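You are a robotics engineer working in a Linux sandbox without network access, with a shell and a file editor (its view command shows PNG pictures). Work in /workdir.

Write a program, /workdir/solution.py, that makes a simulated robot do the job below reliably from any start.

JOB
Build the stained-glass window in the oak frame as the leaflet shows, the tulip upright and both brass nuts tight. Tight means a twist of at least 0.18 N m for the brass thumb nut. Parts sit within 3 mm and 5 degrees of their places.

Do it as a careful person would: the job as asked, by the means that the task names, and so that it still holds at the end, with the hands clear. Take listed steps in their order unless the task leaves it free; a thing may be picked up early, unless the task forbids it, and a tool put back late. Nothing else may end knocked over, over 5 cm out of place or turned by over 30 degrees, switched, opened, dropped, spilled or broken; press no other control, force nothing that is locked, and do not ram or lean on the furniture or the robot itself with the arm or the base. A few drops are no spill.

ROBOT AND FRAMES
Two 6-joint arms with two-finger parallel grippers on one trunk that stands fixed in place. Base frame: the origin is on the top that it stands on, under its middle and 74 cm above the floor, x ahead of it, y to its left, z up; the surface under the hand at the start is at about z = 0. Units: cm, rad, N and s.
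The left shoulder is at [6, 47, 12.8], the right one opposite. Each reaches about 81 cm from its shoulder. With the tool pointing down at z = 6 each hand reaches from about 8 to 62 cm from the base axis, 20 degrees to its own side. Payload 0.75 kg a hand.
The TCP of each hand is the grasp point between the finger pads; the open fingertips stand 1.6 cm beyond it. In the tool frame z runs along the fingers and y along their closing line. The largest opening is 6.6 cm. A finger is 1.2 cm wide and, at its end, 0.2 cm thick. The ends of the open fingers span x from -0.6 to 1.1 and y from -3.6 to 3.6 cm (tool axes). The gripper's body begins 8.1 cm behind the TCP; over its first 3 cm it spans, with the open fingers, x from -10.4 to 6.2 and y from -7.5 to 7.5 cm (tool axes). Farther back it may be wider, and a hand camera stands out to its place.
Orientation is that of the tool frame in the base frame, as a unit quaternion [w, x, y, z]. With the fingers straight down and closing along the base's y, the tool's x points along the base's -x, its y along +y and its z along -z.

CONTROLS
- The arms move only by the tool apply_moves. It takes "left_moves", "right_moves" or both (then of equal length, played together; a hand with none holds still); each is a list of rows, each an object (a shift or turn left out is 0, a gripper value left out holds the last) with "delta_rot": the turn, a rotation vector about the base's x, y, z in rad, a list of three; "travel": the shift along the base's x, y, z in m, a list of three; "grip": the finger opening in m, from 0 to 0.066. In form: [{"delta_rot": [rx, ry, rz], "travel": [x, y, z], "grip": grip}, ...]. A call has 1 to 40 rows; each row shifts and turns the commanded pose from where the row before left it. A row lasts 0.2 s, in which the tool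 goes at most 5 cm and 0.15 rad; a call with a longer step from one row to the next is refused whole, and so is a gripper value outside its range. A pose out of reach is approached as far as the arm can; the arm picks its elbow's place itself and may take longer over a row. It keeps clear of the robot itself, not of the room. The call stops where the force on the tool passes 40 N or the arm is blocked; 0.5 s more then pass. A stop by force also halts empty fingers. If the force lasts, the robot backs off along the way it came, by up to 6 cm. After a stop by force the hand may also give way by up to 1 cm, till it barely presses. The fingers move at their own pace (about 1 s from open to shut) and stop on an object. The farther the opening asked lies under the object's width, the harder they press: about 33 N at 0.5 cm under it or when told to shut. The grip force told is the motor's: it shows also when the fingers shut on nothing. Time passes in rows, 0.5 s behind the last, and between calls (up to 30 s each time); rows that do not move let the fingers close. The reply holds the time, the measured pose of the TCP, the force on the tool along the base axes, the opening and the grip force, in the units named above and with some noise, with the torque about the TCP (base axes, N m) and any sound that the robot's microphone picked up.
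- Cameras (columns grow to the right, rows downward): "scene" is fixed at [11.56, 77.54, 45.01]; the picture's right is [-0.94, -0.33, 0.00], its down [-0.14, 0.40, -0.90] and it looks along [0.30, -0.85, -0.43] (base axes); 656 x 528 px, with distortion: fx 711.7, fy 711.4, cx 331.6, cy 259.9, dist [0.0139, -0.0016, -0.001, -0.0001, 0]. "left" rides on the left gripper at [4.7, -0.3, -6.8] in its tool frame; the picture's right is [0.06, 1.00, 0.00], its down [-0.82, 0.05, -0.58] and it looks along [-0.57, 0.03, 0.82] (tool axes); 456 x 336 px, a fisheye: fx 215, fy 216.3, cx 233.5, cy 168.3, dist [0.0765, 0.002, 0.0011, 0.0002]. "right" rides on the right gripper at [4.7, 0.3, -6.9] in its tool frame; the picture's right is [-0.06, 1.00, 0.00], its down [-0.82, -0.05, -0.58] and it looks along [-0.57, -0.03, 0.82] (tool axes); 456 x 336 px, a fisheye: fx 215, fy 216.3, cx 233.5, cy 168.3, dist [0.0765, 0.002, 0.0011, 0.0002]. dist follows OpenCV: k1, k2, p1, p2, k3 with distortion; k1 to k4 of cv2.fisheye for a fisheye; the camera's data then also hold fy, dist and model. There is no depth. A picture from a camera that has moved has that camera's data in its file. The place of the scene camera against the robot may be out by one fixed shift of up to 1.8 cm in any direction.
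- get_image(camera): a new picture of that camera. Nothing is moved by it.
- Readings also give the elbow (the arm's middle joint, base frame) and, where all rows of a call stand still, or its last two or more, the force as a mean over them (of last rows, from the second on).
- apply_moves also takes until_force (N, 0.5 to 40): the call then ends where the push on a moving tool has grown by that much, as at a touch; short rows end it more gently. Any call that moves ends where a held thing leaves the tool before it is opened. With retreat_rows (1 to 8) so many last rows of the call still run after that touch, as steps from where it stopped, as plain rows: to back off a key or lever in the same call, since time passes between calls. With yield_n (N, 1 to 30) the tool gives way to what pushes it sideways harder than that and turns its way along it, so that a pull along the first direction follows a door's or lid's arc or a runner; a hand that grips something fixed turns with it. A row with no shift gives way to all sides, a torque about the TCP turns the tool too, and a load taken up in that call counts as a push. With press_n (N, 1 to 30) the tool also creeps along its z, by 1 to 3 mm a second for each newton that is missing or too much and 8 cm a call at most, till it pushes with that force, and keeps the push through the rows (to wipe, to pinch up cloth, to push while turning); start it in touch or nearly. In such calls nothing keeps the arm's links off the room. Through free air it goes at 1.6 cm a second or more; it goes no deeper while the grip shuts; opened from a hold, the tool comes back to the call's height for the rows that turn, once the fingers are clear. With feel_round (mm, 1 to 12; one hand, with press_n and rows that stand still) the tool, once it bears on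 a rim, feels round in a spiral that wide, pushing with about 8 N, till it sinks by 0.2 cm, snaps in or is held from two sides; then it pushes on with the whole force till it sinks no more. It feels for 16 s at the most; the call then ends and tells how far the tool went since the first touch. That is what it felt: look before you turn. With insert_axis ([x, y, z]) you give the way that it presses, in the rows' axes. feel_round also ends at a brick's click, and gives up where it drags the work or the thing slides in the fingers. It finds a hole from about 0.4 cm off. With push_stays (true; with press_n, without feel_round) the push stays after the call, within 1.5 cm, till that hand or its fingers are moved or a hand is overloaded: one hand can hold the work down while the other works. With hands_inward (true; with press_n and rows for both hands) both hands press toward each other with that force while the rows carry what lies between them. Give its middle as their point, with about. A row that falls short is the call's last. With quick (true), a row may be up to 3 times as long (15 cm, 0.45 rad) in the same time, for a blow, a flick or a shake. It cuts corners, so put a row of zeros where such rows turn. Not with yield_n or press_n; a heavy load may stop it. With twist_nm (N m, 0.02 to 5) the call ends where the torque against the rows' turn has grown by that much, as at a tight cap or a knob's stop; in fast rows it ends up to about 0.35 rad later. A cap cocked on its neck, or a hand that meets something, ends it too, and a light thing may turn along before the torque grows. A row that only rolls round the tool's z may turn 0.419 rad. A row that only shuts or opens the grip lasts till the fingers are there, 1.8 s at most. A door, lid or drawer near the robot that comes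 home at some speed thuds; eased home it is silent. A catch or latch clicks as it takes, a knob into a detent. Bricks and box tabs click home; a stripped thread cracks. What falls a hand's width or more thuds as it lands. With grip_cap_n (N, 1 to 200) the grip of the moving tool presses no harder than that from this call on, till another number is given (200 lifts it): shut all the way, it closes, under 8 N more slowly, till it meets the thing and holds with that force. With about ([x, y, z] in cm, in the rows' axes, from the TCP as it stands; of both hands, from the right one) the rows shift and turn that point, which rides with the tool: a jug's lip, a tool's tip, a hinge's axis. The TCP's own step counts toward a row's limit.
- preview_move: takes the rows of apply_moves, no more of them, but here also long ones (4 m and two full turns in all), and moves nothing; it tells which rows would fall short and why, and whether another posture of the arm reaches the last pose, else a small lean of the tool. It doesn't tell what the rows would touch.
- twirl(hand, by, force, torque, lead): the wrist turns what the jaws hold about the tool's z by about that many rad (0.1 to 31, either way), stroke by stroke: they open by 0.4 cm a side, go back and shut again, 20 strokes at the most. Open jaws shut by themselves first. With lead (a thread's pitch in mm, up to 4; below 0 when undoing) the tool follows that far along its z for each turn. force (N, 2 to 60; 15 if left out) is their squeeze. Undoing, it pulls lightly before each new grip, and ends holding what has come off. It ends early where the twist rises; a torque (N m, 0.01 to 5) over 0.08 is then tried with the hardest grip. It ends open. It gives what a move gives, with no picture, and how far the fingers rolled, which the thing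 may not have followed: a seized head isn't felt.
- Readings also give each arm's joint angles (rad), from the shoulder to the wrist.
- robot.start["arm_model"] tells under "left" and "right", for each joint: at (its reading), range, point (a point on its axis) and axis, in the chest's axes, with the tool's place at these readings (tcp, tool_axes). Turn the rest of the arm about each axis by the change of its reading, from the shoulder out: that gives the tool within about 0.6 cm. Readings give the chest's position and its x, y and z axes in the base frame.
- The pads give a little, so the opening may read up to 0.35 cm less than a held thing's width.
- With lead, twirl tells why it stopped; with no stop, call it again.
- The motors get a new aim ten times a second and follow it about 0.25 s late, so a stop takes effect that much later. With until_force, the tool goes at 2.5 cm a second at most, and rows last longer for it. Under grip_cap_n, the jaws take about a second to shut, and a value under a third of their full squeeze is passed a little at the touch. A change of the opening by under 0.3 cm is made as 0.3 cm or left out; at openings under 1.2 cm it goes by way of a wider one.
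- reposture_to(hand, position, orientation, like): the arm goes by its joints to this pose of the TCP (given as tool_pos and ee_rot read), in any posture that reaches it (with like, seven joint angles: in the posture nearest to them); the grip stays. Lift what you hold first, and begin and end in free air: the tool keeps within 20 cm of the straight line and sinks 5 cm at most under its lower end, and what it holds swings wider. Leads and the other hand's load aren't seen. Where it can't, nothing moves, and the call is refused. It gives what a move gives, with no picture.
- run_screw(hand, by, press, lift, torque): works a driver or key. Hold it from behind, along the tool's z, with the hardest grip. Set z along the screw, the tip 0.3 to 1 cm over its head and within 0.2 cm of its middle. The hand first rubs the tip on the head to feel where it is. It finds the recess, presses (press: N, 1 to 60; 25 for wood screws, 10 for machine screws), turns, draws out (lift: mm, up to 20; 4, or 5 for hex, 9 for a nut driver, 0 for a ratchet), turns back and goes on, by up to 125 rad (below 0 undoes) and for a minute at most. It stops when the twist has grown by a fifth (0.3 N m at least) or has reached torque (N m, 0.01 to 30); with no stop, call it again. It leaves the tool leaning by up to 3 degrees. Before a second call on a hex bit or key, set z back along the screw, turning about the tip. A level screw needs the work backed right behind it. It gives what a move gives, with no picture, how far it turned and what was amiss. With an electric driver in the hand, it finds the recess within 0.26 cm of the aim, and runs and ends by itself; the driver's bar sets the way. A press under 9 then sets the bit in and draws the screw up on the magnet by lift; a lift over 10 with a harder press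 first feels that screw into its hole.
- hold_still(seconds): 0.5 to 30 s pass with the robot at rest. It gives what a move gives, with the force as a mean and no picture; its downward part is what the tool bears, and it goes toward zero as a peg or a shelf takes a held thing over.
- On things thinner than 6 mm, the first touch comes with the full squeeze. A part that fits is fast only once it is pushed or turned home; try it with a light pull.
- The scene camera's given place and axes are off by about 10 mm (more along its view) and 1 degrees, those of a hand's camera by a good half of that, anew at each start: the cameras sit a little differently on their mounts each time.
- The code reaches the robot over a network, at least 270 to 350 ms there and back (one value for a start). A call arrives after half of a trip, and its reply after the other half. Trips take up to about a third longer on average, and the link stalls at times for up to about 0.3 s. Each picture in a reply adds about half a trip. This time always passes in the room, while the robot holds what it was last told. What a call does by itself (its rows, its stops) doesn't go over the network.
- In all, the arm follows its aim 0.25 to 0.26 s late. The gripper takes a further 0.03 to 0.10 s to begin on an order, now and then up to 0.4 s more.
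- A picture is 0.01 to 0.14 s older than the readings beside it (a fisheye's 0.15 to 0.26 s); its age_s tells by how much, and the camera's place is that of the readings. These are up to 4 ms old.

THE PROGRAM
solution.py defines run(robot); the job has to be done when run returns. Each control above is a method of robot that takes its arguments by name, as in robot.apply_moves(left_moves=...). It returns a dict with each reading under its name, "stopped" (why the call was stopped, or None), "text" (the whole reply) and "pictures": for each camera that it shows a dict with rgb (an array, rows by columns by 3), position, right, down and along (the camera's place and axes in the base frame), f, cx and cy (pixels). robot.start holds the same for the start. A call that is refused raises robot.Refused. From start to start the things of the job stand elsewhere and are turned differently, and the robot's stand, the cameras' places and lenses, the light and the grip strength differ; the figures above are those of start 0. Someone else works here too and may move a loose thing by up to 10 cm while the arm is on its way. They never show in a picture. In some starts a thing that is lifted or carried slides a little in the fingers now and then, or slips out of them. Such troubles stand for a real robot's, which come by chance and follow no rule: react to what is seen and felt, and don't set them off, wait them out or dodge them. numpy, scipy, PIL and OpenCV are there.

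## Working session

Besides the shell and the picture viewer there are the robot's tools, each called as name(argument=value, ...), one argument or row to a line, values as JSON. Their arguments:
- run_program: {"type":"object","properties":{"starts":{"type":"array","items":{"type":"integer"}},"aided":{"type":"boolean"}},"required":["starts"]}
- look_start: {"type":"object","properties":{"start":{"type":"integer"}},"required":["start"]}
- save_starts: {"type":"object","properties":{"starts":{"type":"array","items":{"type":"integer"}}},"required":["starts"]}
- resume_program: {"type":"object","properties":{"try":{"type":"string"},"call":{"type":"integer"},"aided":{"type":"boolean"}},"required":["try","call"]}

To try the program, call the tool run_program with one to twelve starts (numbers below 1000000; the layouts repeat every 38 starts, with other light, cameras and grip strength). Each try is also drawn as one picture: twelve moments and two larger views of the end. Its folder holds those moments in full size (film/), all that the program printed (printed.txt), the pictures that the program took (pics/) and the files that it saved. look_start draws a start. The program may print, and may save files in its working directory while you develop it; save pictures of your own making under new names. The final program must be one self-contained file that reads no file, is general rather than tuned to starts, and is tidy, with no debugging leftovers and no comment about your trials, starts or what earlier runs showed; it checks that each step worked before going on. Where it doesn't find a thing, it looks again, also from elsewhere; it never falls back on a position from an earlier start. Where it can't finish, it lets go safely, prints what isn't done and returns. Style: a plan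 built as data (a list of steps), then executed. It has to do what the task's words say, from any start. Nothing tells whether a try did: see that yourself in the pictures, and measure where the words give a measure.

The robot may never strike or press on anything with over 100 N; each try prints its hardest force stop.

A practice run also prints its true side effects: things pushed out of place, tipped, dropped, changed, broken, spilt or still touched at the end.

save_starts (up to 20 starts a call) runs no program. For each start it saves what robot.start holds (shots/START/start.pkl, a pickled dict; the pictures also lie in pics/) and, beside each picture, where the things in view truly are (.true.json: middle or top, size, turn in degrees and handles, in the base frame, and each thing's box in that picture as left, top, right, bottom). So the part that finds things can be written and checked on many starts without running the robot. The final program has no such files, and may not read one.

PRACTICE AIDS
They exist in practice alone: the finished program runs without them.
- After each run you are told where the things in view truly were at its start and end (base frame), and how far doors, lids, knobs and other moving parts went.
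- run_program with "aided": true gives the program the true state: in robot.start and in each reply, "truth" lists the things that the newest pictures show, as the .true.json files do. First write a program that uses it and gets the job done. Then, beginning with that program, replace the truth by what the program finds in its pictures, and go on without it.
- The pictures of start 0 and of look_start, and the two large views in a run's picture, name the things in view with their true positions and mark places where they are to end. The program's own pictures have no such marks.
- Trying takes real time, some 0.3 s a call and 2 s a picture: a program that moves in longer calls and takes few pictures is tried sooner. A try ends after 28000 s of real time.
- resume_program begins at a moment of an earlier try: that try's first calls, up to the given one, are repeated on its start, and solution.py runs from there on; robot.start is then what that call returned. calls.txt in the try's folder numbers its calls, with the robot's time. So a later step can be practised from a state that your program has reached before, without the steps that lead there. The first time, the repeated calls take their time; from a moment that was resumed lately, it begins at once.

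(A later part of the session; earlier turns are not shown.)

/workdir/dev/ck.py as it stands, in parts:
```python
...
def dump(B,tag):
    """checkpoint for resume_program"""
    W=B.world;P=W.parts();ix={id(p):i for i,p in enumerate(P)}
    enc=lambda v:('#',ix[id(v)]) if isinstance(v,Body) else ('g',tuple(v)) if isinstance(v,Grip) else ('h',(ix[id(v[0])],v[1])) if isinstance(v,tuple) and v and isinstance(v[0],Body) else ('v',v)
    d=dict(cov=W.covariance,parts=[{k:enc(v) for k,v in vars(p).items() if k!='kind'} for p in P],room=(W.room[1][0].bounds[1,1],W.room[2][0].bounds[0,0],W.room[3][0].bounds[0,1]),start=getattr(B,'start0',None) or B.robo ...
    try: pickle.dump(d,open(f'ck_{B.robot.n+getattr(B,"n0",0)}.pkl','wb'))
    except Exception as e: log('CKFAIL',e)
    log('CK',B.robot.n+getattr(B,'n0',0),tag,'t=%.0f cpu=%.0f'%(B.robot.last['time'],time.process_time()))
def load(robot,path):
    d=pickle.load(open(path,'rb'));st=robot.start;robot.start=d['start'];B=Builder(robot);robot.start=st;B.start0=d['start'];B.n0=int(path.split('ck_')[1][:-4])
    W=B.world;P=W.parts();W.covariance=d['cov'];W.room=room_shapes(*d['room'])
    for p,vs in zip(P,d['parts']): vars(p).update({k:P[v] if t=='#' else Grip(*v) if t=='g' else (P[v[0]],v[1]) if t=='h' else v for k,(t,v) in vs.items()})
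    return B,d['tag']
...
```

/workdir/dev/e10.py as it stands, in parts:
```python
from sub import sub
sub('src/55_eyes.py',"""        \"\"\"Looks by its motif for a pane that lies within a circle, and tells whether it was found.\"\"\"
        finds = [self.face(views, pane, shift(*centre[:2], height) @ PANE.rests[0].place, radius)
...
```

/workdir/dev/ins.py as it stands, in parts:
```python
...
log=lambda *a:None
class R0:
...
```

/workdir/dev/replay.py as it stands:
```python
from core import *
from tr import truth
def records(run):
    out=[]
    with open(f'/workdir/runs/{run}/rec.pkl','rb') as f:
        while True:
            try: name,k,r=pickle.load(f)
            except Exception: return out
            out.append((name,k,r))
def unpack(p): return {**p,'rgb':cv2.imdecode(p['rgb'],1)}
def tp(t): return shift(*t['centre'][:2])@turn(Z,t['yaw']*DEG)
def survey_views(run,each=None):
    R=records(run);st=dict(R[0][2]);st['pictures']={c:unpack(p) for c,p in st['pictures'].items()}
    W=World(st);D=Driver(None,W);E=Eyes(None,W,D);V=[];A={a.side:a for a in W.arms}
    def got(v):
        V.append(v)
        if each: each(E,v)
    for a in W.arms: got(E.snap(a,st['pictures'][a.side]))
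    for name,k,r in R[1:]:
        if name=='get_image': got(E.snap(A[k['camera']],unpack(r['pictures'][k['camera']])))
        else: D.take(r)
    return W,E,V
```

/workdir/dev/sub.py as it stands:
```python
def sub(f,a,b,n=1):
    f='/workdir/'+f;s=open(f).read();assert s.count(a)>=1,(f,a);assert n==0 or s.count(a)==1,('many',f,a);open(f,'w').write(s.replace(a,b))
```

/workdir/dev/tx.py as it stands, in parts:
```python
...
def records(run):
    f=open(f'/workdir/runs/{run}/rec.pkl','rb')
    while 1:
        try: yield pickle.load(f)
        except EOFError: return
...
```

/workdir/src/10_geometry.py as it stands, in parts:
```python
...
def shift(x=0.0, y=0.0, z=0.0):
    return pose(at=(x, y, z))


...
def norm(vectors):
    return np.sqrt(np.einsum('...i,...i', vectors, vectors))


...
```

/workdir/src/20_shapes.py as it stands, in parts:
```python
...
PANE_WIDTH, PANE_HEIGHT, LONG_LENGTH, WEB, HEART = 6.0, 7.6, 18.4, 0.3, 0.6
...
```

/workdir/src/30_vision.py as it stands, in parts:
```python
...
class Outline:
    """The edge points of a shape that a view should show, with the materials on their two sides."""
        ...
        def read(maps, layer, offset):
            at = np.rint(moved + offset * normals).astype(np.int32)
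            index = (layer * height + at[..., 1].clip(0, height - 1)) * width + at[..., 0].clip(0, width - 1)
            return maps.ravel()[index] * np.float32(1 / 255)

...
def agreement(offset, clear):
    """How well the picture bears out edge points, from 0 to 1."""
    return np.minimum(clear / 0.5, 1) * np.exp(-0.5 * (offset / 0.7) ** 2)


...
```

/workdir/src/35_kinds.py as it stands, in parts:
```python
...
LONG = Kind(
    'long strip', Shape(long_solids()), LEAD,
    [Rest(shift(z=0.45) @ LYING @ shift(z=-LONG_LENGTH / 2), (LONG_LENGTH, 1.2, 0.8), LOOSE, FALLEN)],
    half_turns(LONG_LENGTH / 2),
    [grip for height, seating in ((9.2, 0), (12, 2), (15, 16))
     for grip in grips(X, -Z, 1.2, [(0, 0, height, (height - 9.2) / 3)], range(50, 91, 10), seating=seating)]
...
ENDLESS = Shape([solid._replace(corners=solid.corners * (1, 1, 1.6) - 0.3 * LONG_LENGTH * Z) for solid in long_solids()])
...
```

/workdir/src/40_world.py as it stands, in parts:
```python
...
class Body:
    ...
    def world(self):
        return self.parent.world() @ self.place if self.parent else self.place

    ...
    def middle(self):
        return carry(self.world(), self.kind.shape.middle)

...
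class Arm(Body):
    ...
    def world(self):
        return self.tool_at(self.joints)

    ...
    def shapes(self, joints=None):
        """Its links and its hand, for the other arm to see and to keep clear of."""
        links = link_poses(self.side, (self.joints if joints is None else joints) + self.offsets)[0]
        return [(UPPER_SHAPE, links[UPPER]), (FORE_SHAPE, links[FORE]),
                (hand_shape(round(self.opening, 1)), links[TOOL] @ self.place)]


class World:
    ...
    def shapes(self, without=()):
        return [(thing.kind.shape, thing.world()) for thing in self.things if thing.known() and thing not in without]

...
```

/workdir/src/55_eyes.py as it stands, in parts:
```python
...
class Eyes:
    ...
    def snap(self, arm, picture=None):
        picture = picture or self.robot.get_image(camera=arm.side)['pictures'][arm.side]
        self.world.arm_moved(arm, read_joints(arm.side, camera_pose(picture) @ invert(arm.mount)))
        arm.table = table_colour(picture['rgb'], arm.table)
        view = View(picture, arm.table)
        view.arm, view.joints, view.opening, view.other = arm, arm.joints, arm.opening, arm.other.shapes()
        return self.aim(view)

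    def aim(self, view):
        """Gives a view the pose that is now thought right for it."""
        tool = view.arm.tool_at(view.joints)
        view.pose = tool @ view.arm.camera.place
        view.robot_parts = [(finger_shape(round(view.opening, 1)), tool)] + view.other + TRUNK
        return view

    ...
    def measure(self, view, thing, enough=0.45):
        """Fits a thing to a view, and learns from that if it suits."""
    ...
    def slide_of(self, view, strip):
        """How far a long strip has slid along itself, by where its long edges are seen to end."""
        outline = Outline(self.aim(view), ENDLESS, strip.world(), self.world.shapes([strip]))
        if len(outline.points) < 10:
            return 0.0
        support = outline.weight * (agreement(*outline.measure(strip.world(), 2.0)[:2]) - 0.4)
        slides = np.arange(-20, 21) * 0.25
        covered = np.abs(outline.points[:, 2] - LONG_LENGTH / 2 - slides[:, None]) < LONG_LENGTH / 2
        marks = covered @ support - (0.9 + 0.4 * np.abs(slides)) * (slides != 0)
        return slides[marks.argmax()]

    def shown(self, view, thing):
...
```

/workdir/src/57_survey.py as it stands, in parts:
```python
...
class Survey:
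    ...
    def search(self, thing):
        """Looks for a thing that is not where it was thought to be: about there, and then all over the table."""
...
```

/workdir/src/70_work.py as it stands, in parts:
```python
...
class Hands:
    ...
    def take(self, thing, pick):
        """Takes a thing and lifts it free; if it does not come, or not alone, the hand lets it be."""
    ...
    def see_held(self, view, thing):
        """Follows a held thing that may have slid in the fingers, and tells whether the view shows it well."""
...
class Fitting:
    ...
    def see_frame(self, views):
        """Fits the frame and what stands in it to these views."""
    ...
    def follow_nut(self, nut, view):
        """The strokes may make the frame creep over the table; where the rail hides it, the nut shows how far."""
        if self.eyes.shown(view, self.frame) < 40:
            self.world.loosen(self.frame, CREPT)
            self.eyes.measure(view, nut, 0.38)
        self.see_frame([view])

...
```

```bash
cd /workdir; sed -i 's/if self.eyes.shown(view, self.frame) < 40:/if self.eyes.shown(view, self.frame) < 25:/' src/70_work.py; cat dev/sld.py; grep -n "^class Outline" -A92 src/30_vision.py
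```

```text
import re,glob,sys,numpy as np
for d in sorted(glob.glob('/workdir/runs/'+sys.argv[1]+'_start*')):
    L=open(d+'/log.txt').read().split('\n');step='';prev=False
    for i,l in enumerate(L):
        if l.startswith('STEP'): step=l
        m=re.match(r'    held-err (\d+) \[(.*?)\] tilt (\d+) (\d+)',l)
        if m:
            e=np.array(m[2].split(),float);t=int(m[3]);t=min(t,180-t);bad=abs(e[2])>0.55 or np.hypot(*e[:2])>1.3 or abs(t-int(m[4]))>4
            if bad and not prev:
                nx=[x.strip()[:75] for x in L[i+1:i+4] if x.startswith(('  hold','  pic'))]
                print(d[-3:],step[5:],m[1],e,t,m[4],nx)
            prev=bad
        if 'slipped' in l and l.startswith('TROUBLE'): print(d[-3:],step,l)
158:class Outline:
159-    """The edge points of a shape that a view should show, with the materials on their two sides."""
160-
161-    def __init__(self, view, shape, place, others, wanted=None, gap=3.5):
162-        self.view, self.place = view, place
163-        relative = invert(view.pose) @ place
164-        sight = shape.points - invert(relative)[:3, 3]
165-        distance = norm(sight)
166-        facing = np.einsum('nij,nj->ni', shape.sides, sight) < 0
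167-        scale = view.focal[0] * norm(np.cross(shape.tangents, sight)) / distance ** 2
168-        use = np.where(shape.soft, facing[:, 0] != facing[:, 1], facing.any(1)) & (shape.spacing * scale > gap)
169-        use &= view.shows(view.project(carry(relative, shape.points)))
170-        if wanted is not None:
171-            use &= wanted(shape.points)
172-        index = np.flatnonzero(use)
173-        self.points, self.tangents = shape.points[index], shape.tangents[index]
174-        pixels, normals = self.projected(place)
175-        probes = np.concatenate([pixels, pixels - 1.4 * normals, pixels + 1.4 * normals])
176-        depth, owner, material, normal = (a.reshape(3, len(index), *a.shape[1:]) for a in
177-                                          view.cast(view.rays(probes), [(shape, place)] + others + view.robot_parts))
178-        distance = distance[index]
179-        seen = (depth[0] > distance - 0.06) & (owner[1:] == 0).any(0)
180-        seen &= ~((owner[1:] > 0) & (depth[1:] < distance - 0.8)).any(0)
181-        distinct = material[1] != material[2]
182-        bent = np.einsum('ni,ni->n', normal[1], normal[2]) < 0.9
183-        seen &= distinct | bent | (np.abs(depth[1] - depth[2]) > 1.0)
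184-        weight = np.where(distinct, 1.0, np.where(bent, 0.45, 0.2))
185-        weight *= np.where(carry(place, self.points)[:, 2] < 0.15, 0.4, 1.0)
186-        self.points, self.tangents, self.weight = self.points[seen], self.tangents[seen], weight[seen]
187-        self.left, self.right, self.index = material[1, seen], material[2, seen], index[seen]
188-        self.edge, self.outward = shape.edge[self.index], 1.0 * (owner[1, seen] == 0) - (owner[2, seen] == 0)
189-
190-    def projected(self, place):
191-        relative = invert(self.view.pose) @ place
192-        pixels = self.view.project(carry(relative, self.points))
193-        along = unit(self.view.project(carry(relative, self.points + 0.01 * self.tangents)) - pixels)
194-        return pixels, along[:, ::-1] * (-1, 1)
195-
196-    def slopes(self, place):
197-        """How the pixels move with a twist of the shape."""
198-        relative = invert(self.view.pose) @ place
199-        moves = np.concatenate([np.broadcast_to(np.eye(3), (len(self.points), 3, 3)),
200-                                np.cross(np.eye(3), self.points[:, None])], 1)
201-        moved = self.view.project(carry(relative, self.points[:, None] + 1e-4 * moves))
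202-        return ((moved - self.view.project(carry(relative, self.points))[:, None]) / 1e-4).transpose(0, 2, 1)
203-
204-    def rate(self, place, twists, blur):
205-        """A rough mark for how well each of many twists of the shape suits the picture."""
206-        pick = slice(None, None, len(self.points) // 220 + 1)
207-        pixels, normals = (a[pick] for a in self.projected(place))
208-        moved = pixels + (twists @ self.slopes(place)[pick].reshape(-1, 6).T).reshape(len(twists), -1, 2)
209-        width, height = self.view.size
210-
211-        def read(maps, layer, offset):
212-            at = np.rint(moved + offset * normals).astype(np.int32)
213-            index = (layer * height + at[..., 1].clip(0, height - 1)) * width + at[..., 0].clip(0, width - 1)
214-            return maps.ravel()[index] * np.float32(1 / 255)
215-
216-        materials, left, right, reach = self.view.materials(blur), self.left[pick], self.right[pick], 1 + blur
217-        direction = np.rint(np.arctan2(normals[:, 1], normals[:, 0]) * 8 / np.pi).astype(int) % 8
218-        on_left, on_right = read(materials, left, -reach), read(materials, right, reach)
219-        mark = read(self.view.edges(blur), direction, 0) * (0.4 + on_left * on_right) + 0.3 * (on_left + on_right)
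220-        mark -= 0.25 * (left != right) * (read(materials, left, reach) + read(materials, right, -reach))
221-        return mark @ self.weight[pick] * pick.step
222-
223-    def measure(self, place, reach):
224-        """For each point: how far off the picture's edge lies, how clear it is, and the slopes of that offset.
225-
226-        The last of the seven slopes is for a picture that shows the whole outline a little too wide or too narrow.
227-        """
228-        pixels, normals = self.projected(place)
229-        steps = np.arange(-reach - 2, reach + 2.01, 0.5)
230-        line = pixels[:, None] + steps[:, None] * normals[:, None]
231-        along = normals[:, None, ::-1] * (-1.3, 1.3)
232-        tones = sum(look_up(self.view.tones(), line + k * along) for k in (-1, 0, 1)) / 3
233-        contrast = norm(tones[:, 5:-3] - tones[:, 3:-5])
234-        width, height = self.view.size
235-        at = np.rint(line).astype(int).clip(0, (width - 1, height - 1))
236-        suits = [self.view.materials(0)[side[:, None], at[..., 1], at[..., 0]] / 255 for side in (self.left, self.right)]
237-        support = np.sqrt((0.15 + 0.85 * np.maximum(suits[0][:, :-8], suits[0][:, 1:-7]))
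238-                          * (0.15 + 0.85 * np.maximum(suits[1][:, 8:], suits[1][:, 7:-1])))
239-        strength = contrast * 11 / np.sqrt(tones[:, 4:-4].mean(2) + 8)
240-        steps, clear = steps[4:-4], support * np.maximum(strength - 2, 0) / (strength + 6)
241-        peak = np.zeros(contrast.shape, bool)
242-        peak[:, 1:-1] = (contrast[:, 1:-1] >= contrast[:, :-2]) & (contrast[:, 1:-1] > contrast[:, 2:])
243-        best = (peak * clear * np.exp(-0.5 * (steps / (0.7 * reach)) ** 2)).argmax(1).clip(1, len(steps) - 2)
244-        rows = np.arange(len(best))
245-        before, top, after = (contrast[rows, best + k] for k in (-1, 0, 1))
246-        offset = steps[best] + 0.25 * np.clip((before - after) / (before - 2 * top + after - 1e-6), -1, 1)
247-        return offset, (peak * clear)[rows, best], np.c_[np.einsum('ni,nij->nj', normals, self.slopes(place)), self.outward]
248-
249-
250-Fit = namedtuple('Fit', 'place information pull quality amount')
```

```bash
cd /workdir/dev; cat > sl2.py <<'E'
"""collects evidence for axial slides of held long strips"""
from ins import *
from multiprocessing import Pool
S=np.arange(-16,17)*.25
def job(d):
    run=os.path.basename(d);txt=open(d+'/log.txt').read();cks=[(int(m[1]),m[2]) for m in re.finditer(r"CK (\d+) (.*) t=",txt)];R=None;out=[]
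    for (c,tag),(c2,_) in zip(cks,cks[1:]):
        if tag not in("(0, 'held')","(1, 'held')"): continue
        R=R or records(run)
        if R[0][2].get('time',0)>0: return []
        try: B,_=load(R0(None),f'{d}/ck_{c}.pkl')
        except Exception: continue
        W,E,D,F,H=B.world,B.eyes,B.driver,B.fitting,B.hands;A={a.side:a for a in W.arms};arm=[a for a in W.arms if a.load][0];t=arm.load;E.slide_of=lambda *a:0.0
        for i in range(c+1,min(c2,c+120)):
            n,k,r=R[i]
            if n!='get_image':
                D.take(r)
                if not .6<arm.opening<1.3: break
                continue
            v=E.snap(A[k['camera']],unpack(r['pictures'][k['camera']]))
            T=[x for x in r.get('truth') or [] if 'long' in x['name'] and norm(t.middle()-x['centre'])<5]
            try: F.see_frame([v])
            except Trouble: pass
            if not T: continue
            e=(T[0]['centre']-t.middle())@t.world()[:3,2]
            if abs(e)>.5: t.place=t.place@shift(z=e)
            q=[];fo=E.follow;E.follow=lambda *a:(q.append(fo(*a)),q[-1])[1];H.see_held(v,t);E.follow=fo
            if q[-1].quality<=.45: continue
            o=Outline(E.aim(v),ENDLESS,t.world(),W.shapes([t]))
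            if len(o.points)<10: continue
            ag=agreement(*o.measure(t.world(),2.0)[:2]);ends=[]
            for s in S:
                p=t.world()@shift(z=s);oe=Outline(v,LONG.shape,p,W.shapes([t]),lambda pts:np.abs(pts[:,2]-LONG_LENGTH/2)>LONG_LENGTH/2-.01,2.0)
                ends.append((oe.weight@agreement(*oe.measure(p,2.0)[:2]),oe.weight.sum()) if len(oe.points) else (0,0))
            out.append(dict(run=run,i=i,own=v.arm is arm,e=e,e2=(T[0]['centre']-t.middle())@t.world()[:3,2],z=o.points[:,2],w=o.weight,ag=ag,ends=np.array(ends),q=q[-1].quality))
    return out
if __name__=='__main__':
    rows=sum(Pool(2).map(job,sorted(sum((glob.glob('/workdir/runs/'+g+'_*') for g in sys.argv[1].split(',')),[])),1),[])
    pickle.dump(rows,open('/workdir/tmp/sl2.pkl','wb'));print(len(rows))
E
time python3 sl2.py 026,025,024,021,020
```

```text
879
real	3m14.842s
user	6m13.239s
sys	0m5.111s
```

```bash
cd /workdir/dev; cat > t.py <<'E'
import pickle,numpy as np
R=pickle.load(open('/workdir/tmp/sl2.pkl','rb'));S=np.arange(-16,17)*.25;L=18.4
import re
L=float(re.search(r'LONG_LENGTH[^=]*= *(.*)',open('/workdir/src/20_shapes.py').read())[1].split(',')[0]) if 0 else L
print('true slides',[(r['run'][-3:],r['i'],round(r['e'],1)) for r in R if abs(r['e'])>.5])
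def decide(r,off,lam,base,c0,c1,rng,neg,ebase=.4):
    sup=r['w']*(r['ag']-base);sup=np.where(sup<0,sup*neg,sup)
    cov=np.abs(r['z']-L/2-S[:,None])<L/2
    m=cov@sup+lam*(r['ends'][:,0]-ebase*r['ends'][:,1]);d=S-off
    m=m-(c0+c1*np.abs(d))*(d!=0)-1e3*(np.abs(d)>rng)
    return S[m.argmax()]
for name,a in [('old',(0,.4,.9,.4,5,1)),('rng1.5',(0,.4,.9,.4,1.5,1)),('ends1',(1,.4,.9,.4,1.5,1)),('ends2',(2,.4,.9,.4,1.5,1)),('ends2 neg.3',(2,.4,.9,.4,1.5,.3)),('ends2 b.25',(2,.25,.9,.4,1.5,1)),('ends2 b.25 c1.5',(2,.25,1.5,.8,1.5,1)),('ends2 b.25 c1.5 r2.5',(2,.25,1.5,.8,2.5,1)),('ends1 b.25 ',(1,.25,1.2,.8,2.5,1,.25)),('ends3 b.25 ',(3,.25,2,1,2.5,1,.25)),('ends0 b.25 ',(0,.25,.9,.4,2.5,1)),('ends0 b.15 ',(0,.15,.9,.4,2.5,1))]:
    s=name.ljust(24)
    for own in (True,False):
        Q=[r for r in R if r['own']==own];d0=np.array([decide(r,0,*a) for r in Q]);s+=' | own' if own else ' | oth';s+=' n%d false>=.75: %d >=1.5: %d'%(len(Q),(abs(d0)>=.75).sum(),(abs(d0)>=1.5).sum())
        for off in (-1.5,-.75,.75,1.5): d=np.array([decide(r,off,*a) for r in Q]);s+=' %.2f'%np.mean(abs(d)<=.3)
    print(s)
E
grep -n "LONG_LENGTH.*=" ../src/20_shapes.py; python3 t.py
```

```text
107:PANE_WIDTH, PANE_HEIGHT, LONG_LENGTH, WEB, HEART = 6.0, 7.6, 18.4, 0.3, 0.6
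true slides [('401', 43, np.float64(-3.3)), ('401', 72, np.float64(3.3)), ('401', 336, np.float64(-0.7)), ('423', 99, np.float64(0.6)), ('423', 112, np.float64(1.6)), ('443', 79, np.float64(1.3)), ('443', 121, np.float64(0.8)), ('445', 80, np.float64(-1.5)), ('455', 387, np.float64(-0.7)), ('645', 145, np.float64(-0.5)), ('633', 67, np.float64(2.4)), ('633', 104, np.float64(1.2)), ('662', 140, np.float64(3.7)), ('678', 44, np.float64(-1.5)), ('678', 64, np.float64(1.3)), ('678', 153, np.float64(0.6)), ('680', 112, np.float64(-1.9)), ('680', 132, np.float64(1.3))]
old                      | own n442 false>=.75: 27 >=1.5: 17 0.23 0.17 0.10 0.17 | oth n437 false>=.75: 5 >=1.5: 4 0.60 0.54 0.53 0.65
rng1.5                   | own n442 false>=.75: 22 >=1.5: 9 0.28 0.17 0.10 0.21 | oth n437 false>=.75: 5 >=1.5: 3 0.66 0.54 0.54 0.67
ends1                    | own n442 false>=.75: 17 >=1.5: 2 0.51 0.60 0.63 0.66 | oth n437 false>=.75: 9 >=1.5: 0 0.84 0.85 0.87 0.89
ends2                    | own n442 false>=.75: 32 >=1.5: 5 0.55 0.61 0.67 0.72 | oth n437 false>=.75: 16 >=1.5: 1 0.84 0.86 0.88 0.90
ends2 neg.3              | own n442 false>=.75: 36 >=1.5: 5 0.55 0.60 0.66 0.72 | oth n437 false>=.75: 19 >=1.5: 2 0.80 0.84 0.87 0.90
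ends2 b.25               | own n442 false>=.75: 37 >=1.5: 6 0.55 0.59 0.66 0.72 | oth n437 false>=.75: 19 >=1.5: 3 0.81 0.84 0.87 0.91
ends2 b.25 c1.5          | own n442 false>=.75: 20 >=1.5: 2 0.53 0.57 0.64 0.67 | oth n437 false>=.75: 14 >=1.5: 1 0.76 0.81 0.85 0.90
ends2 b.25 c1.5 r2.5     | own n442 false>=.75: 22 >=1.5: 4 0.52 0.56 0.62 0.62 | oth n437 false>=.75: 14 >=1.5: 3 0.76 0.80 0.84 0.86
ends1 b.25               | own n442 false>=.75: 11 >=1.5: 0 0.48 0.51 0.53 0.50 | oth n437 false>=.75: 10 >=1.5: 2 0.75 0.79 0.84 0.86
ends3 b.25               | own n442 false>=.75: 24 >=1.5: 6 0.55 0.58 0.63 0.64 | oth n437 false>=.75: 16 >=1.5: 3 0.84 0.85 0.86 0.87
ends0 b.25               | own n442 false>=.75: 60 >=1.5: 32 0.22 0.15 0.05 0.08 | oth n437 false>=.75: 6 >=1.5: 3 0.50 0.33 0.61 0.70
ends0 b.15               | own n442 false>=.75: 95 >=1.5: 67 0.19 0.14 0.04 0.04 | oth n437 false>=.75: 13 >=1.5: 8 0.39 0.28 0.57 0.62
```

```bash
cd /workdir/dev; cat > t.py <<'E'
import pickle,numpy as np,itertools
R=pickle.load(open('/workdir/tmp/sl2.pkl','rb'));S=np.arange(-16,17)*.25;L=18.4
cov=[(np.abs(r['z']-L/2-S[:,None])<L/2) for r in R]
LA=np.array([c@(r['w']*r['ag']) for c,r in zip(cov,R)]);LW=np.array([c@r['w'] for c,r in zip(cov,R)]);EA=np.array([r['ends'][:,0] for r in R]);EW=np.array([r['ends'][:,1] for r in R]);own=np.array([r['own'] for r in R])
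def decide(off,lam,base,eb,c0,c1,rng,need):
    d=S-off;m=LA-base*LW+lam*(EA-eb*EW)-(c0+c1*np.abs(d))*(d!=0)-1e3*(np.abs(d)>rng)
    b=m.argmax(1);ok=(EA-eb*EW)[np.arange(len(b)),b]>need
    return np.where(ok,S[b],off)
res=[]
for a in itertools.product((.5,1,1.5,2),(.3,.4,.5),(.2,.3,.4,.5),(.6,1,1.5,2.2),(.3,.6,1,1.5),(2.5,),(-99,0,.5,1)):
    d0=decide(0,*a);rec=[np.mean(abs(decide(o,*a))<=.3) for o in (-1.5,-.75,.75,1.5)]
    res.append(((abs(d0)>=1).sum(),(abs(d0)>=.75).sum(),(abs(d0)>=.5).sum(),np.mean(rec),a))
for f in range(0,8):
    for x in sorted([r for r in res if r[0]==f],key=lambda r:-r[3]+.004*r[1])[:2]: print(x[0],x[1],x[2],round(x[3],3),x[4])
E
python3 t.py
```

```text
0 3 9 0.512 (0.5, 0.3, 0.3, 2.2, 0.3, 2.5, 0.5)
0 3 10 0.511 (0.5, 0.3, 0.3, 1.5, 1, 2.5, 0.5)
1 5 12 0.549 (0.5, 0.3, 0.3, 1.5, 0.6, 2.5, 0.5)
1 6 20 0.545 (0.5, 0.3, 0.3, 0.6, 1.5, 2.5, 0.5)
2 4 10 0.574 (1, 0.5, 0.5, 1.5, 0.6, 2.5, 0)
2 4 15 0.574 (1.5, 0.5, 0.5, 2.2, 1.5, 2.5, -99)
3 6 19 0.621 (1.5, 0.5, 0.5, 1.5, 1.5, 2.5, -99)
3 5 13 0.604 (1, 0.4, 0.4, 2.2, 0.3, 2.5, 0)
4 10 23 0.668 (1.5, 0.5, 0.4, 1, 1.5, 2.5, -99)
4 9 22 0.654 (1.5, 0.5, 0.5, 1, 1.5, 2.5, -99)
5 10 23 0.671 (2, 0.5, 0.4, 2.2, 1, 2.5, -99)
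5 13 26 0.677 (2, 0.5, 0.4, 1.5, 1.5, 2.5, -99)
6 12 25 0.678 (1.5, 0.5, 0.3, 1, 1.5, 2.5, -99)
6 11 24 0.67 (1.5, 0.5, 0.4, 1.5, 1, 2.5, -99)
7 13 26 0.682 (2, 0.5, 0.3, 2.2, 1, 2.5, -99)
7 15 28 0.688 (2, 0.5, 0.3, 1.5, 1.5, 2.5, -99)
```

```bash
cd /workdir; cat > dev/e13.py <<'E'
from sub import sub
sub('src/55_eyes.py',"""        \"\"\"How far a long strip has slid along itself, by where its long edges are seen to end.\"\"\"
        outline = Outline(self.aim(view), ENDLESS, strip.world(), self.world.shapes([strip]))
        if len(outline.points) < 10:
            return 0.0
        support = outline.weight * (agreement(*outline.measure(strip.world(), 2.0)[:2]) - 0.4)
        slides = np.arange(-20, 21) * 0.25
        covered = np.abs(outline.points[:, 2] - LONG_LENGTH / 2 - slides[:, None]) < LONG_LENGTH / 2
        marks = covered @ support - (0.9 + 0.4 * np.abs(slides)) * (slides != 0)
        return slides[marks.argmax()]
""","""        \"\"\"How far a long strip has slid along itself, by where its long edges stop and its ends are seen.\"\"\"
        view, others, slides = self.aim(view), self.world.shapes([strip]), np.arange(-10, 11) * 0.25

        def support(outline):
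            return outline.weight * (agreement(*outline.measure(outline.place, 2.0)[:2]) - 0.5 if len(outline.points) else 0)

        def at_ends(points):
            return np.abs(points[:, 2] - LONG_LENGTH / 2) > LONG_LENGTH / 2 - 0.01

        sides = Outline(view, ENDLESS, strip.world(), others)
        ends = np.array([support(Outline(view, LONG.shape, strip.world() @ shift(z=slide), others, at_ends, 2.0)).sum()
                         for slide in slides])
        covered = np.abs(sides.points[:, 2] - LONG_LENGTH / 2 - slides[:, None]) < LONG_LENGTH / 2
        best = (covered @ support(sides) + ends - (1.5 + 0.6 * np.abs(slides)) * (slides != 0)).argmax()
        return slides[best] if ends[best] > 0 and len(sides.points) >= 10 else 0.0
""")
E
PYTHONPATH=dev python3 dev/e13.py; cat dev/fake.py | head -70; cat dev/fk2.py
```

```text
"""a kinematic stand-in for the robot, for crash tests"""
class Fake:
    class Refused(Exception): pass
    def __init__(s,n):
        s.start=pickle.load(open(f'/workdir/shots/{n}/start.pkl','rb'));s.T={h:tool_reading(h,s.start) for h in SHOULDERS};s.g={h:6.6 for h in s.T};s.t=0
        s.M={h:invert(s.T[h])@camera_pose(s.start['pictures'][h]) for h in s.T}
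        for h in s.T: q=solve_joints(h,s.T[h]);s.T[h]=tool_pose(h,q+slackness(h,q)[0][0])
        s.q={h:solve_joints(h,tool_reading(h,s.start)) for h in s.T}
    def real(s,h): return tool_pose(h,s.q[h])
    def step(s,h):
        c=solve_joints(h,s.T[h]);(sag,),(f,)=slackness(h,c-slackness(h,c)[0][0]);s.q[h]=s.q[h].clip(c-sag-f,c-sag+f)
    def reply(s):
        r=dict(stopped=None,text='',time=s.t)
        for h,T in ((h,s.real(h)) for h in s.T): r[h+'_tool_pos']=T[:3,3].copy();r[h+'_ee_rot']=np.roll(Rotation.from_matrix(T[:3,:3]).as_quat(),1);r[h+'_grip_width']=s.g[h];r[h+'_ft_force']=np.zeros(3);r[h+'_wrist_torque']=np.zeros(3)
        return r
    def apply_moves(s,**k):
        for h in s.T:
            for r in k.get(h+'_moves',[]):
                d=np.array(r.get('travel',[0,0,0]))*100;w=np.array(r.get('delta_rot',[0,0,0.]));assert norm(d)<=5 and norm(w)<=.15,(d,w)
                s.T[h]=pose(turn(w,1.)[:3,:3]@s.T[h][:3,:3],s.T[h][:3,3]+d);s.t+=.2;s.step(h)
                if 'grip' in r: s.g[h]=r['grip']*100
        s.t+=.8;r=s.reply()
        if 'twist_nm' in k:
            s.k=getattr(s,'k',0)+sum(norm(np.array(x.get('delta_rot',[0,0,0.]))) for h in s.T for x in k.get(h+'_moves',[]))
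        return r
    def hold_still(s,seconds): return s.reply()
    def get_image(s,camera):
        C=s.real(camera)@s.M[camera];s.t+=.5
        return {'pictures':{camera:{**s.start['pictures'][camera],'position':C[:3,3],'right':C[:3,0],'down':C[:3,1],'along':C[:3,2]}}}
import os,pickle,sys;_d='/workdir/tmp/start503';os.makedirs(_d,exist_ok=True);os.chdir(_d)
exec(open('/workdir/solution.py').read());exec(open('/workdir/dev/fake.py').read())
sys.path.insert(0,'/workdir/dev');import lay2
I=int(sys.argv[1])
def srun(s,start):
    W,S=lay2.world_of(I)
    for a,b in zip(s.world.things,W.things):
        a.name=b.name
        if b.found: s.world.reset(a,None,b.place,np.zeros((6,6)))
    s.world.room=room_shapes(W.room[1][0].bounds[1,1],W.room[2][0].bounds[0,0],W.room[3][0].bounds[0,1])
    for a in s.world.arms: s.eyes.snap(a,start['pictures'][a.side])
Survey.search=lambda s,t:vars(t).update(missing=False,found=True);Eyes.slide_of=lambda *a:0;Survey.run=srun;Eyes.measure=lambda s,v,t,e=0:Fit(0,0,0,.8,50);Eyes.measure_fingers=lambda s,v:0
Face.find=lambda s,name,angles=(0,):(0.9,s.middle@shift(z=-PANE_HEIGHT/2))
g=Driver.grip
def grip(s,arm,o,**k): g(s,arm,o or s.w-.1,**k)
Driver.grip=grip;_co=Hands.reach
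def co(s,t,p): s.driver.w=p.grip.width;_co(s,t,p)
Hands.reach=co;_st=Fitting.stroke
def st(s,step,pick,h,*a): s.driver.w=2.43;r=_st(s,step,pick,h,*a);return (r[0],False) if h>0 else (.1,True)
Fitting.stroke=st
_fs=Fitting.feel_stud;Fitting.feel_stud=lambda s,st,n,top:(_fs(s,st,n,top),top)[1]
open('log.txt','w');run(Fake(I))
```

```bash
cd /workdir; ls src dev | head -100; wc -l src/*.py; cat dev/fake.py | head -120
```

```text
dev:
__pycache__
a.py
b1.py
b2.py
b3.py
b4.py
build.py
bundle.py
cal1.py
carve.py
carve2.py
ck.py
col.py
core.py
crop.py
d1.py
d10.py
d11.py
d12.py
d2.py
d3.py
d4.py
d5.py
d6.py
d7.py
d8.py
d9.py
e10.py
e11.py
e12.py
e13.py
e6.py
e7.py
e8.py
e9.py
ex.py
f1.py
f2.py
fake.py
fk.py
fk2.py
fr1.py
fr2.py
fr3.py
fr4.py
fz.py
h_1.py
h_2.py
h_3.py
h_4.py
h_5.py
h_6.py
h_7.py
h_m.py
h_s.py
h_survey.py
hard.py
hv.py
hv2.py
hv3.py
id1.py
id2.py
id3.py
id4.py
id5.py
ins.py
insall.sh
insr.py
insv.py
insz.py
lay.py
lay2.py
lay3.py
lc.py
lg.py
lift.py
mont.py
obs.py
ov.py
passes.pkl
pk.py
pv.py
rec.py
reg.py
reg2.py
replay.py
resume.txt
sc.py
se.py
sheet.py
sl.py
sl2.py
sld.py
sm.py
so.py
sub.py
surv.py
surv2.py
    98 src/10_geometry.py
   193 src/20_shapes.py
   110 src/25_arm.py
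   315 src/30_vision.py
   105 src/35_kinds.py
   173 src/40_world.py
   119 src/45_clear.py
   146 src/50_motion.py
   390 src/55_eyes.py
   165 src/57_survey.py
   254 src/60_plan.py
   529 src/70_work.py
    82 src/80_shift.py
   133 src/90_run.py
  2812 total
"""a kinematic stand-in for the robot, for crash tests"""
class Fake:
    class Refused(Exception): pass
    def __init__(s,n):
        s.start=pickle.load(open(f'/workdir/shots/{n}/start.pkl','rb'));s.T={h:tool_reading(h,s.start) for h in SHOULDERS};s.g={h:6.6 for h in s.T};s.t=0
        s.M={h:invert(s.T[h])@camera_pose(s.start['pictures'][h]) for h in s.T}
        for h in s.T: q=solve_joints(h,s.T[h]);s.T[h]=tool_pose(h,q+slackness(h,q)[0][0])
        s.q={h:solve_joints(h,tool_reading(h,s.start)) for h in s.T}
    def real(s,h): return tool_pose(h,s.q[h])
    def step(s,h):
        c=solve_joints(h,s.T[h]);(sag,),(f,)=slackness(h,c-slackness(h,c)[0][0]);s.q[h]=s.q[h].clip(c-sag-f,c-sag+f)
    def reply(s):
        r=dict(stopped=None,text='',time=s.t)
        for h,T in ((h,s.real(h)) for h in s.T): r[h+'_tool_pos']=T[:3,3].copy();r[h+'_ee_rot']=np.roll(Rotation.from_matrix(T[:3,:3]).as_quat(),1);r[h+'_grip_width']=s.g[h];r[h+'_ft_force']=np.zeros(3);r[h+'_wrist_torque']=np.zeros(3)
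        return r
    def apply_moves(s,**k):
        for h in s.T:
            for r in k.get(h+'_moves',[]):
                d=np.array(r.get('travel',[0,0,0]))*100;w=np.array(r.get('delta_rot',[0,0,0.]));assert norm(d)<=5 and norm(w)<=.15,(d,w)
                s.T[h]=pose(turn(w,1.)[:3,:3]@s.T[h][:3,:3],s.T[h][:3,3]+d);s.t+=.2;s.step(h)
                if 'grip' in r: s.g[h]=r['grip']*100
        s.t+=.8;r=s.reply()
        if 'twist_nm' in k:
            s.k=getattr(s,'k',0)+sum(norm(np.array(x.get('delta_rot',[0,0,0.]))) for h in s.T for x in k.get(h+'_moves',[]))
        return r
    def hold_still(s,seconds): return s.reply()
    def get_image(s,camera):
        C=s.real(camera)@s.M[camera];s.t+=.5
        return {'pictures':{camera:{**s.start['pictures'][camera],'position':C[:3,3],'right':C[:3,0],'down':C[:3,1],'along':C[:3,2]}}}
```

```bash
cd /workdir; cat src/50_motion.py; head -5 dev/h_7.py; cat dev/resume.txt
```

```text
# ---------------------------------------------------------------- moving

EMPTY = 0.12


def paced(side, points, step, spin):
    """Points along a dense path of joint angles, one for each row, that start and end gently."""
    tools = link_poses(side, points)[:, TOOL]
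    turns = norm(Rotation.from_matrix(tools[1:, :3, :3] @ tools[:-1, :3, :3].swapaxes(1, 2)).as_rotvec())
    effort = np.max([norm(np.diff(tools[:, :3, 3], axis=0)) / step, turns / spin,
                     np.abs(np.diff(points, axis=0)).max(1) / (1.5 * spin)], 0)
    effort = np.r_[0, np.cumsum(effort + 1e-9)]
    speeds = np.r_[0.25, 0.65, np.ones(max(0, int(np.ceil(effort[-1] - 1.8)))), 0.65, 0.25]
    marks = np.cumsum(speeds) / speeds.sum() * effort[-1]
    return np.array([np.interp(marks, effort, column) for column in points.T]).T


def straight(arm, start, end, count=12):
    """The readings along the straight way between two poses of the tool."""
    return arm.joints_for(np.array([blend(start, end, share) for share in np.linspace(0, 1, count)]))


class Driver:
    """Moves the arms, and makes up for their sag and for the friction in their joints."""

    def __init__(self, robot, world):
        self.robot, self.world, self.stop = robot, world, None

    def take(self, reply):
        for arm in self.world.arms:
            self.world.arm_moved(arm, read_joints(arm.side, tool_reading(arm.side, reply)))
            arm.opening = reply[arm.side + '_grip_width']
            arm.push = reply.get(arm.side + '_mean force', reply[arm.side + '_ft_force'])[2]
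        return reply

    def check_loads(self):
        for arm in self.world.arms:
            if arm.load and arm.opening < EMPTY:
                thing, arm.load = arm.load, None
                self.world.lose(thing)
                raise Trouble(f'the {thing.name} has slipped out of the fingers')

    def play(self, arm, rows, **options):
        """Plays rows, and tells whether they ran to their end."""
        for first in range(0, len(rows), 40):
            try:
                reply = self.take(self.robot.apply_moves(**{arm.side + '_moves': rows[first:first + 40]}, **options))
            except self.robot.Refused as refusal:
                arm.command = arm.joints + slackness(arm.side, arm.joints)[0][0]
                raise Trouble(f'a move was refused: {refusal}')
            self.stop = reply['stopped'] or ('out of reach' if 'out of reach' in reply['text'] else None)
            if reply[arm.side + '_joint angles'][3] < ELBOW_ANGLE:
                self.stop = 'overstretched'
                self.refold(arm)
            if self.stop:
                if arm.load:
                    self.take(self.robot.hold_still(seconds=0.6))
                arm.command = arm.joints + slackness(arm.side, arm.joints)[0][0]
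            self.check_loads()
            if self.stop:
                return False
        return True

    def refold(self, arm):
        """Brings an elbow that has passed through its stretch back to the side on which it works."""
        joints = solve_joints(arm.side, tool_pose(arm.side, arm.joints), 0.2)
        joints[FORE] = max(joints[FORE], ELBOW_ANGLE + 0.2)
        tool = tool_pose(arm.side, joints + slackness(arm.side, joints)[0][0])
        quaternion = np.roll(Rotation.from_matrix(tool[:3, :3]).as_quat(), 1)
        with contextlib.suppress(self.robot.Refused):
            self.take(self.robot.reposture_to(hand=arm.side, position=tool[:3, 3].tolist(), orientation=quaternion.tolist(),
                                              like=as_told(arm.side, joints)))

    def command(self, arm, commands, **options):
        lead_in = np.linspace(arm.command, commands[0], int(way_between(arm.command, commands[0]) / 1.5) + 1, endpoint=False)
        tools = link_poses(arm.side, np.r_[lead_in, commands])[:, TOOL]
        steps = np.diff(np.round(tools[:, :3, 3] - tools[0, :3, 3], 2), axis=0) / 100
        rows = [{'travel': list(step), 'delta_rot': list(twist_of(b @ invert(a))[3:])}
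                for step, a, b in zip(steps, tools, tools[1:])] + [{}, {}]
        arm.command = commands[-1].copy()
        return self.play(arm, rows, **options)

    def follow(self, arm, joints, touching=False, **options):
        """Leads the readings through these rows of joint angles."""
        start, joints, lead, commands = arm.joints, within_limits(arm.side, joints), np.zeros(6), []
        for a, b, sag, friction in zip(np.r_[[start], joints], joints, *slackness(arm.side, joints)):
            lead = np.clip(lead + (b - a) / 0.0015, -1, 1)
            commands.append(b + sag + friction * lead)
        whole = self.command(arm, np.array(commands), **options)
        if whole and not touching:
            self.anchor(arm, lead * (np.abs(lead) == 1) * (np.abs(joints - start).max(0) > 0.004))
        return whole

    def anchor(self, arm, turned):
        """Corrects what is thought to be commanded by where the joints came to rest, given how they last turned."""
        (sag,), (friction,) = slackness(arm.side, arm.joints)
        arm.command += 0.7 * np.abs(turned) * (arm.joints + sag + friction * turned - arm.command)
        arm.command = arm.command.clip(arm.joints + sag - 1.3 * friction, arm.joints + sag + 1.3 * friction)

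    def relax(self, arm):
        """Takes the strain off an arm that bears on something."""
        self.follow(arm, np.tile(arm.joints, (2, 1)), touching=True)

    def glide(self, arm, target, step=1.2, **options):
        """Moves the tool straight to a pose."""
        points = straight(arm, arm.world(), target)
        if joint_room(arm.side, points).min() < -0.06:
            raise Trouble('a pose is out of reach')
        return self.follow(arm, paced(arm.side, points, step, 0.06 * step), **options)

    def settle(self, arm, target, onward, **options):
        """Brings the tool to a pose such that every joint arrives turning as it will on the way onward."""
        goal = arm.joints_for(target)
        way = arm.joints_for(shift(*onward) @ target) - goal
        if joint_room(arm.side, goal) < -0.03 or np.abs(goal - arm.joints).max() > 1.0:
            raise Trouble('a pose is out of reach')
        before = goal - np.where(way < 0, -1, 1) * np.maximum(np.abs(way), 0.005)
        legs = [paced(arm.side, np.linspace(a, b, 12), 1.2, 0.07) for a, b in ((arm.joints, before), (before, goal))]
        return self.follow(arm, np.concatenate(legs), **options)

    def travel(self, arm, goal):
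        """Brings an arm to these readings, round whatever is in the way."""
        load = arm.load and (arm.load.kind.shape, arm.load.place)
        for pace in (1.5, 0.8):
            for margin in (2.5, 1.8, 1.2, 0.7):
                path = find_path(arm, within_limits(arm.side, goal), self.world.obstacles(arm), load, margin)
                if path:
                    break
            else:
                raise Trouble(f'the {arm.side} arm finds no way')
            legs = [paced(arm.side, np.linspace(a, b, 30), pace * margin, 0.12) for a, b in zip(path, path[1:])]
            if self.follow(arm, np.concatenate(legs)):
                return
        raise Trouble(f'the {arm.side} arm is stopped on its way')

    def park(self, arm):
        outward = np.sign(SHOULDERS[arm.side][1])
        goal = solve_joints(arm.side, shift(30, 42 * outward, 33) @ turn(Z, -0.3 * outward) @ turn(Y, np.pi - 0.3))
        if way_between(arm.joints, goal) > 6:
            self.travel(arm, goal)

    def grip(self, arm, opening):
        if opening == 0 or abs(opening - arm.opening) > 0.1:
            self.play(arm, [{'grip': opening / 100}, {}])
CAP=3800;DROPS={503:[1,5],662:[9],674:[9],680:[11],682:[12]}
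plain_run=run
def wrap(o,name,before=None,after=None):
    f=getattr(o,name)
    def g(*a,**k):
015_start0/ck_514.pkl
```

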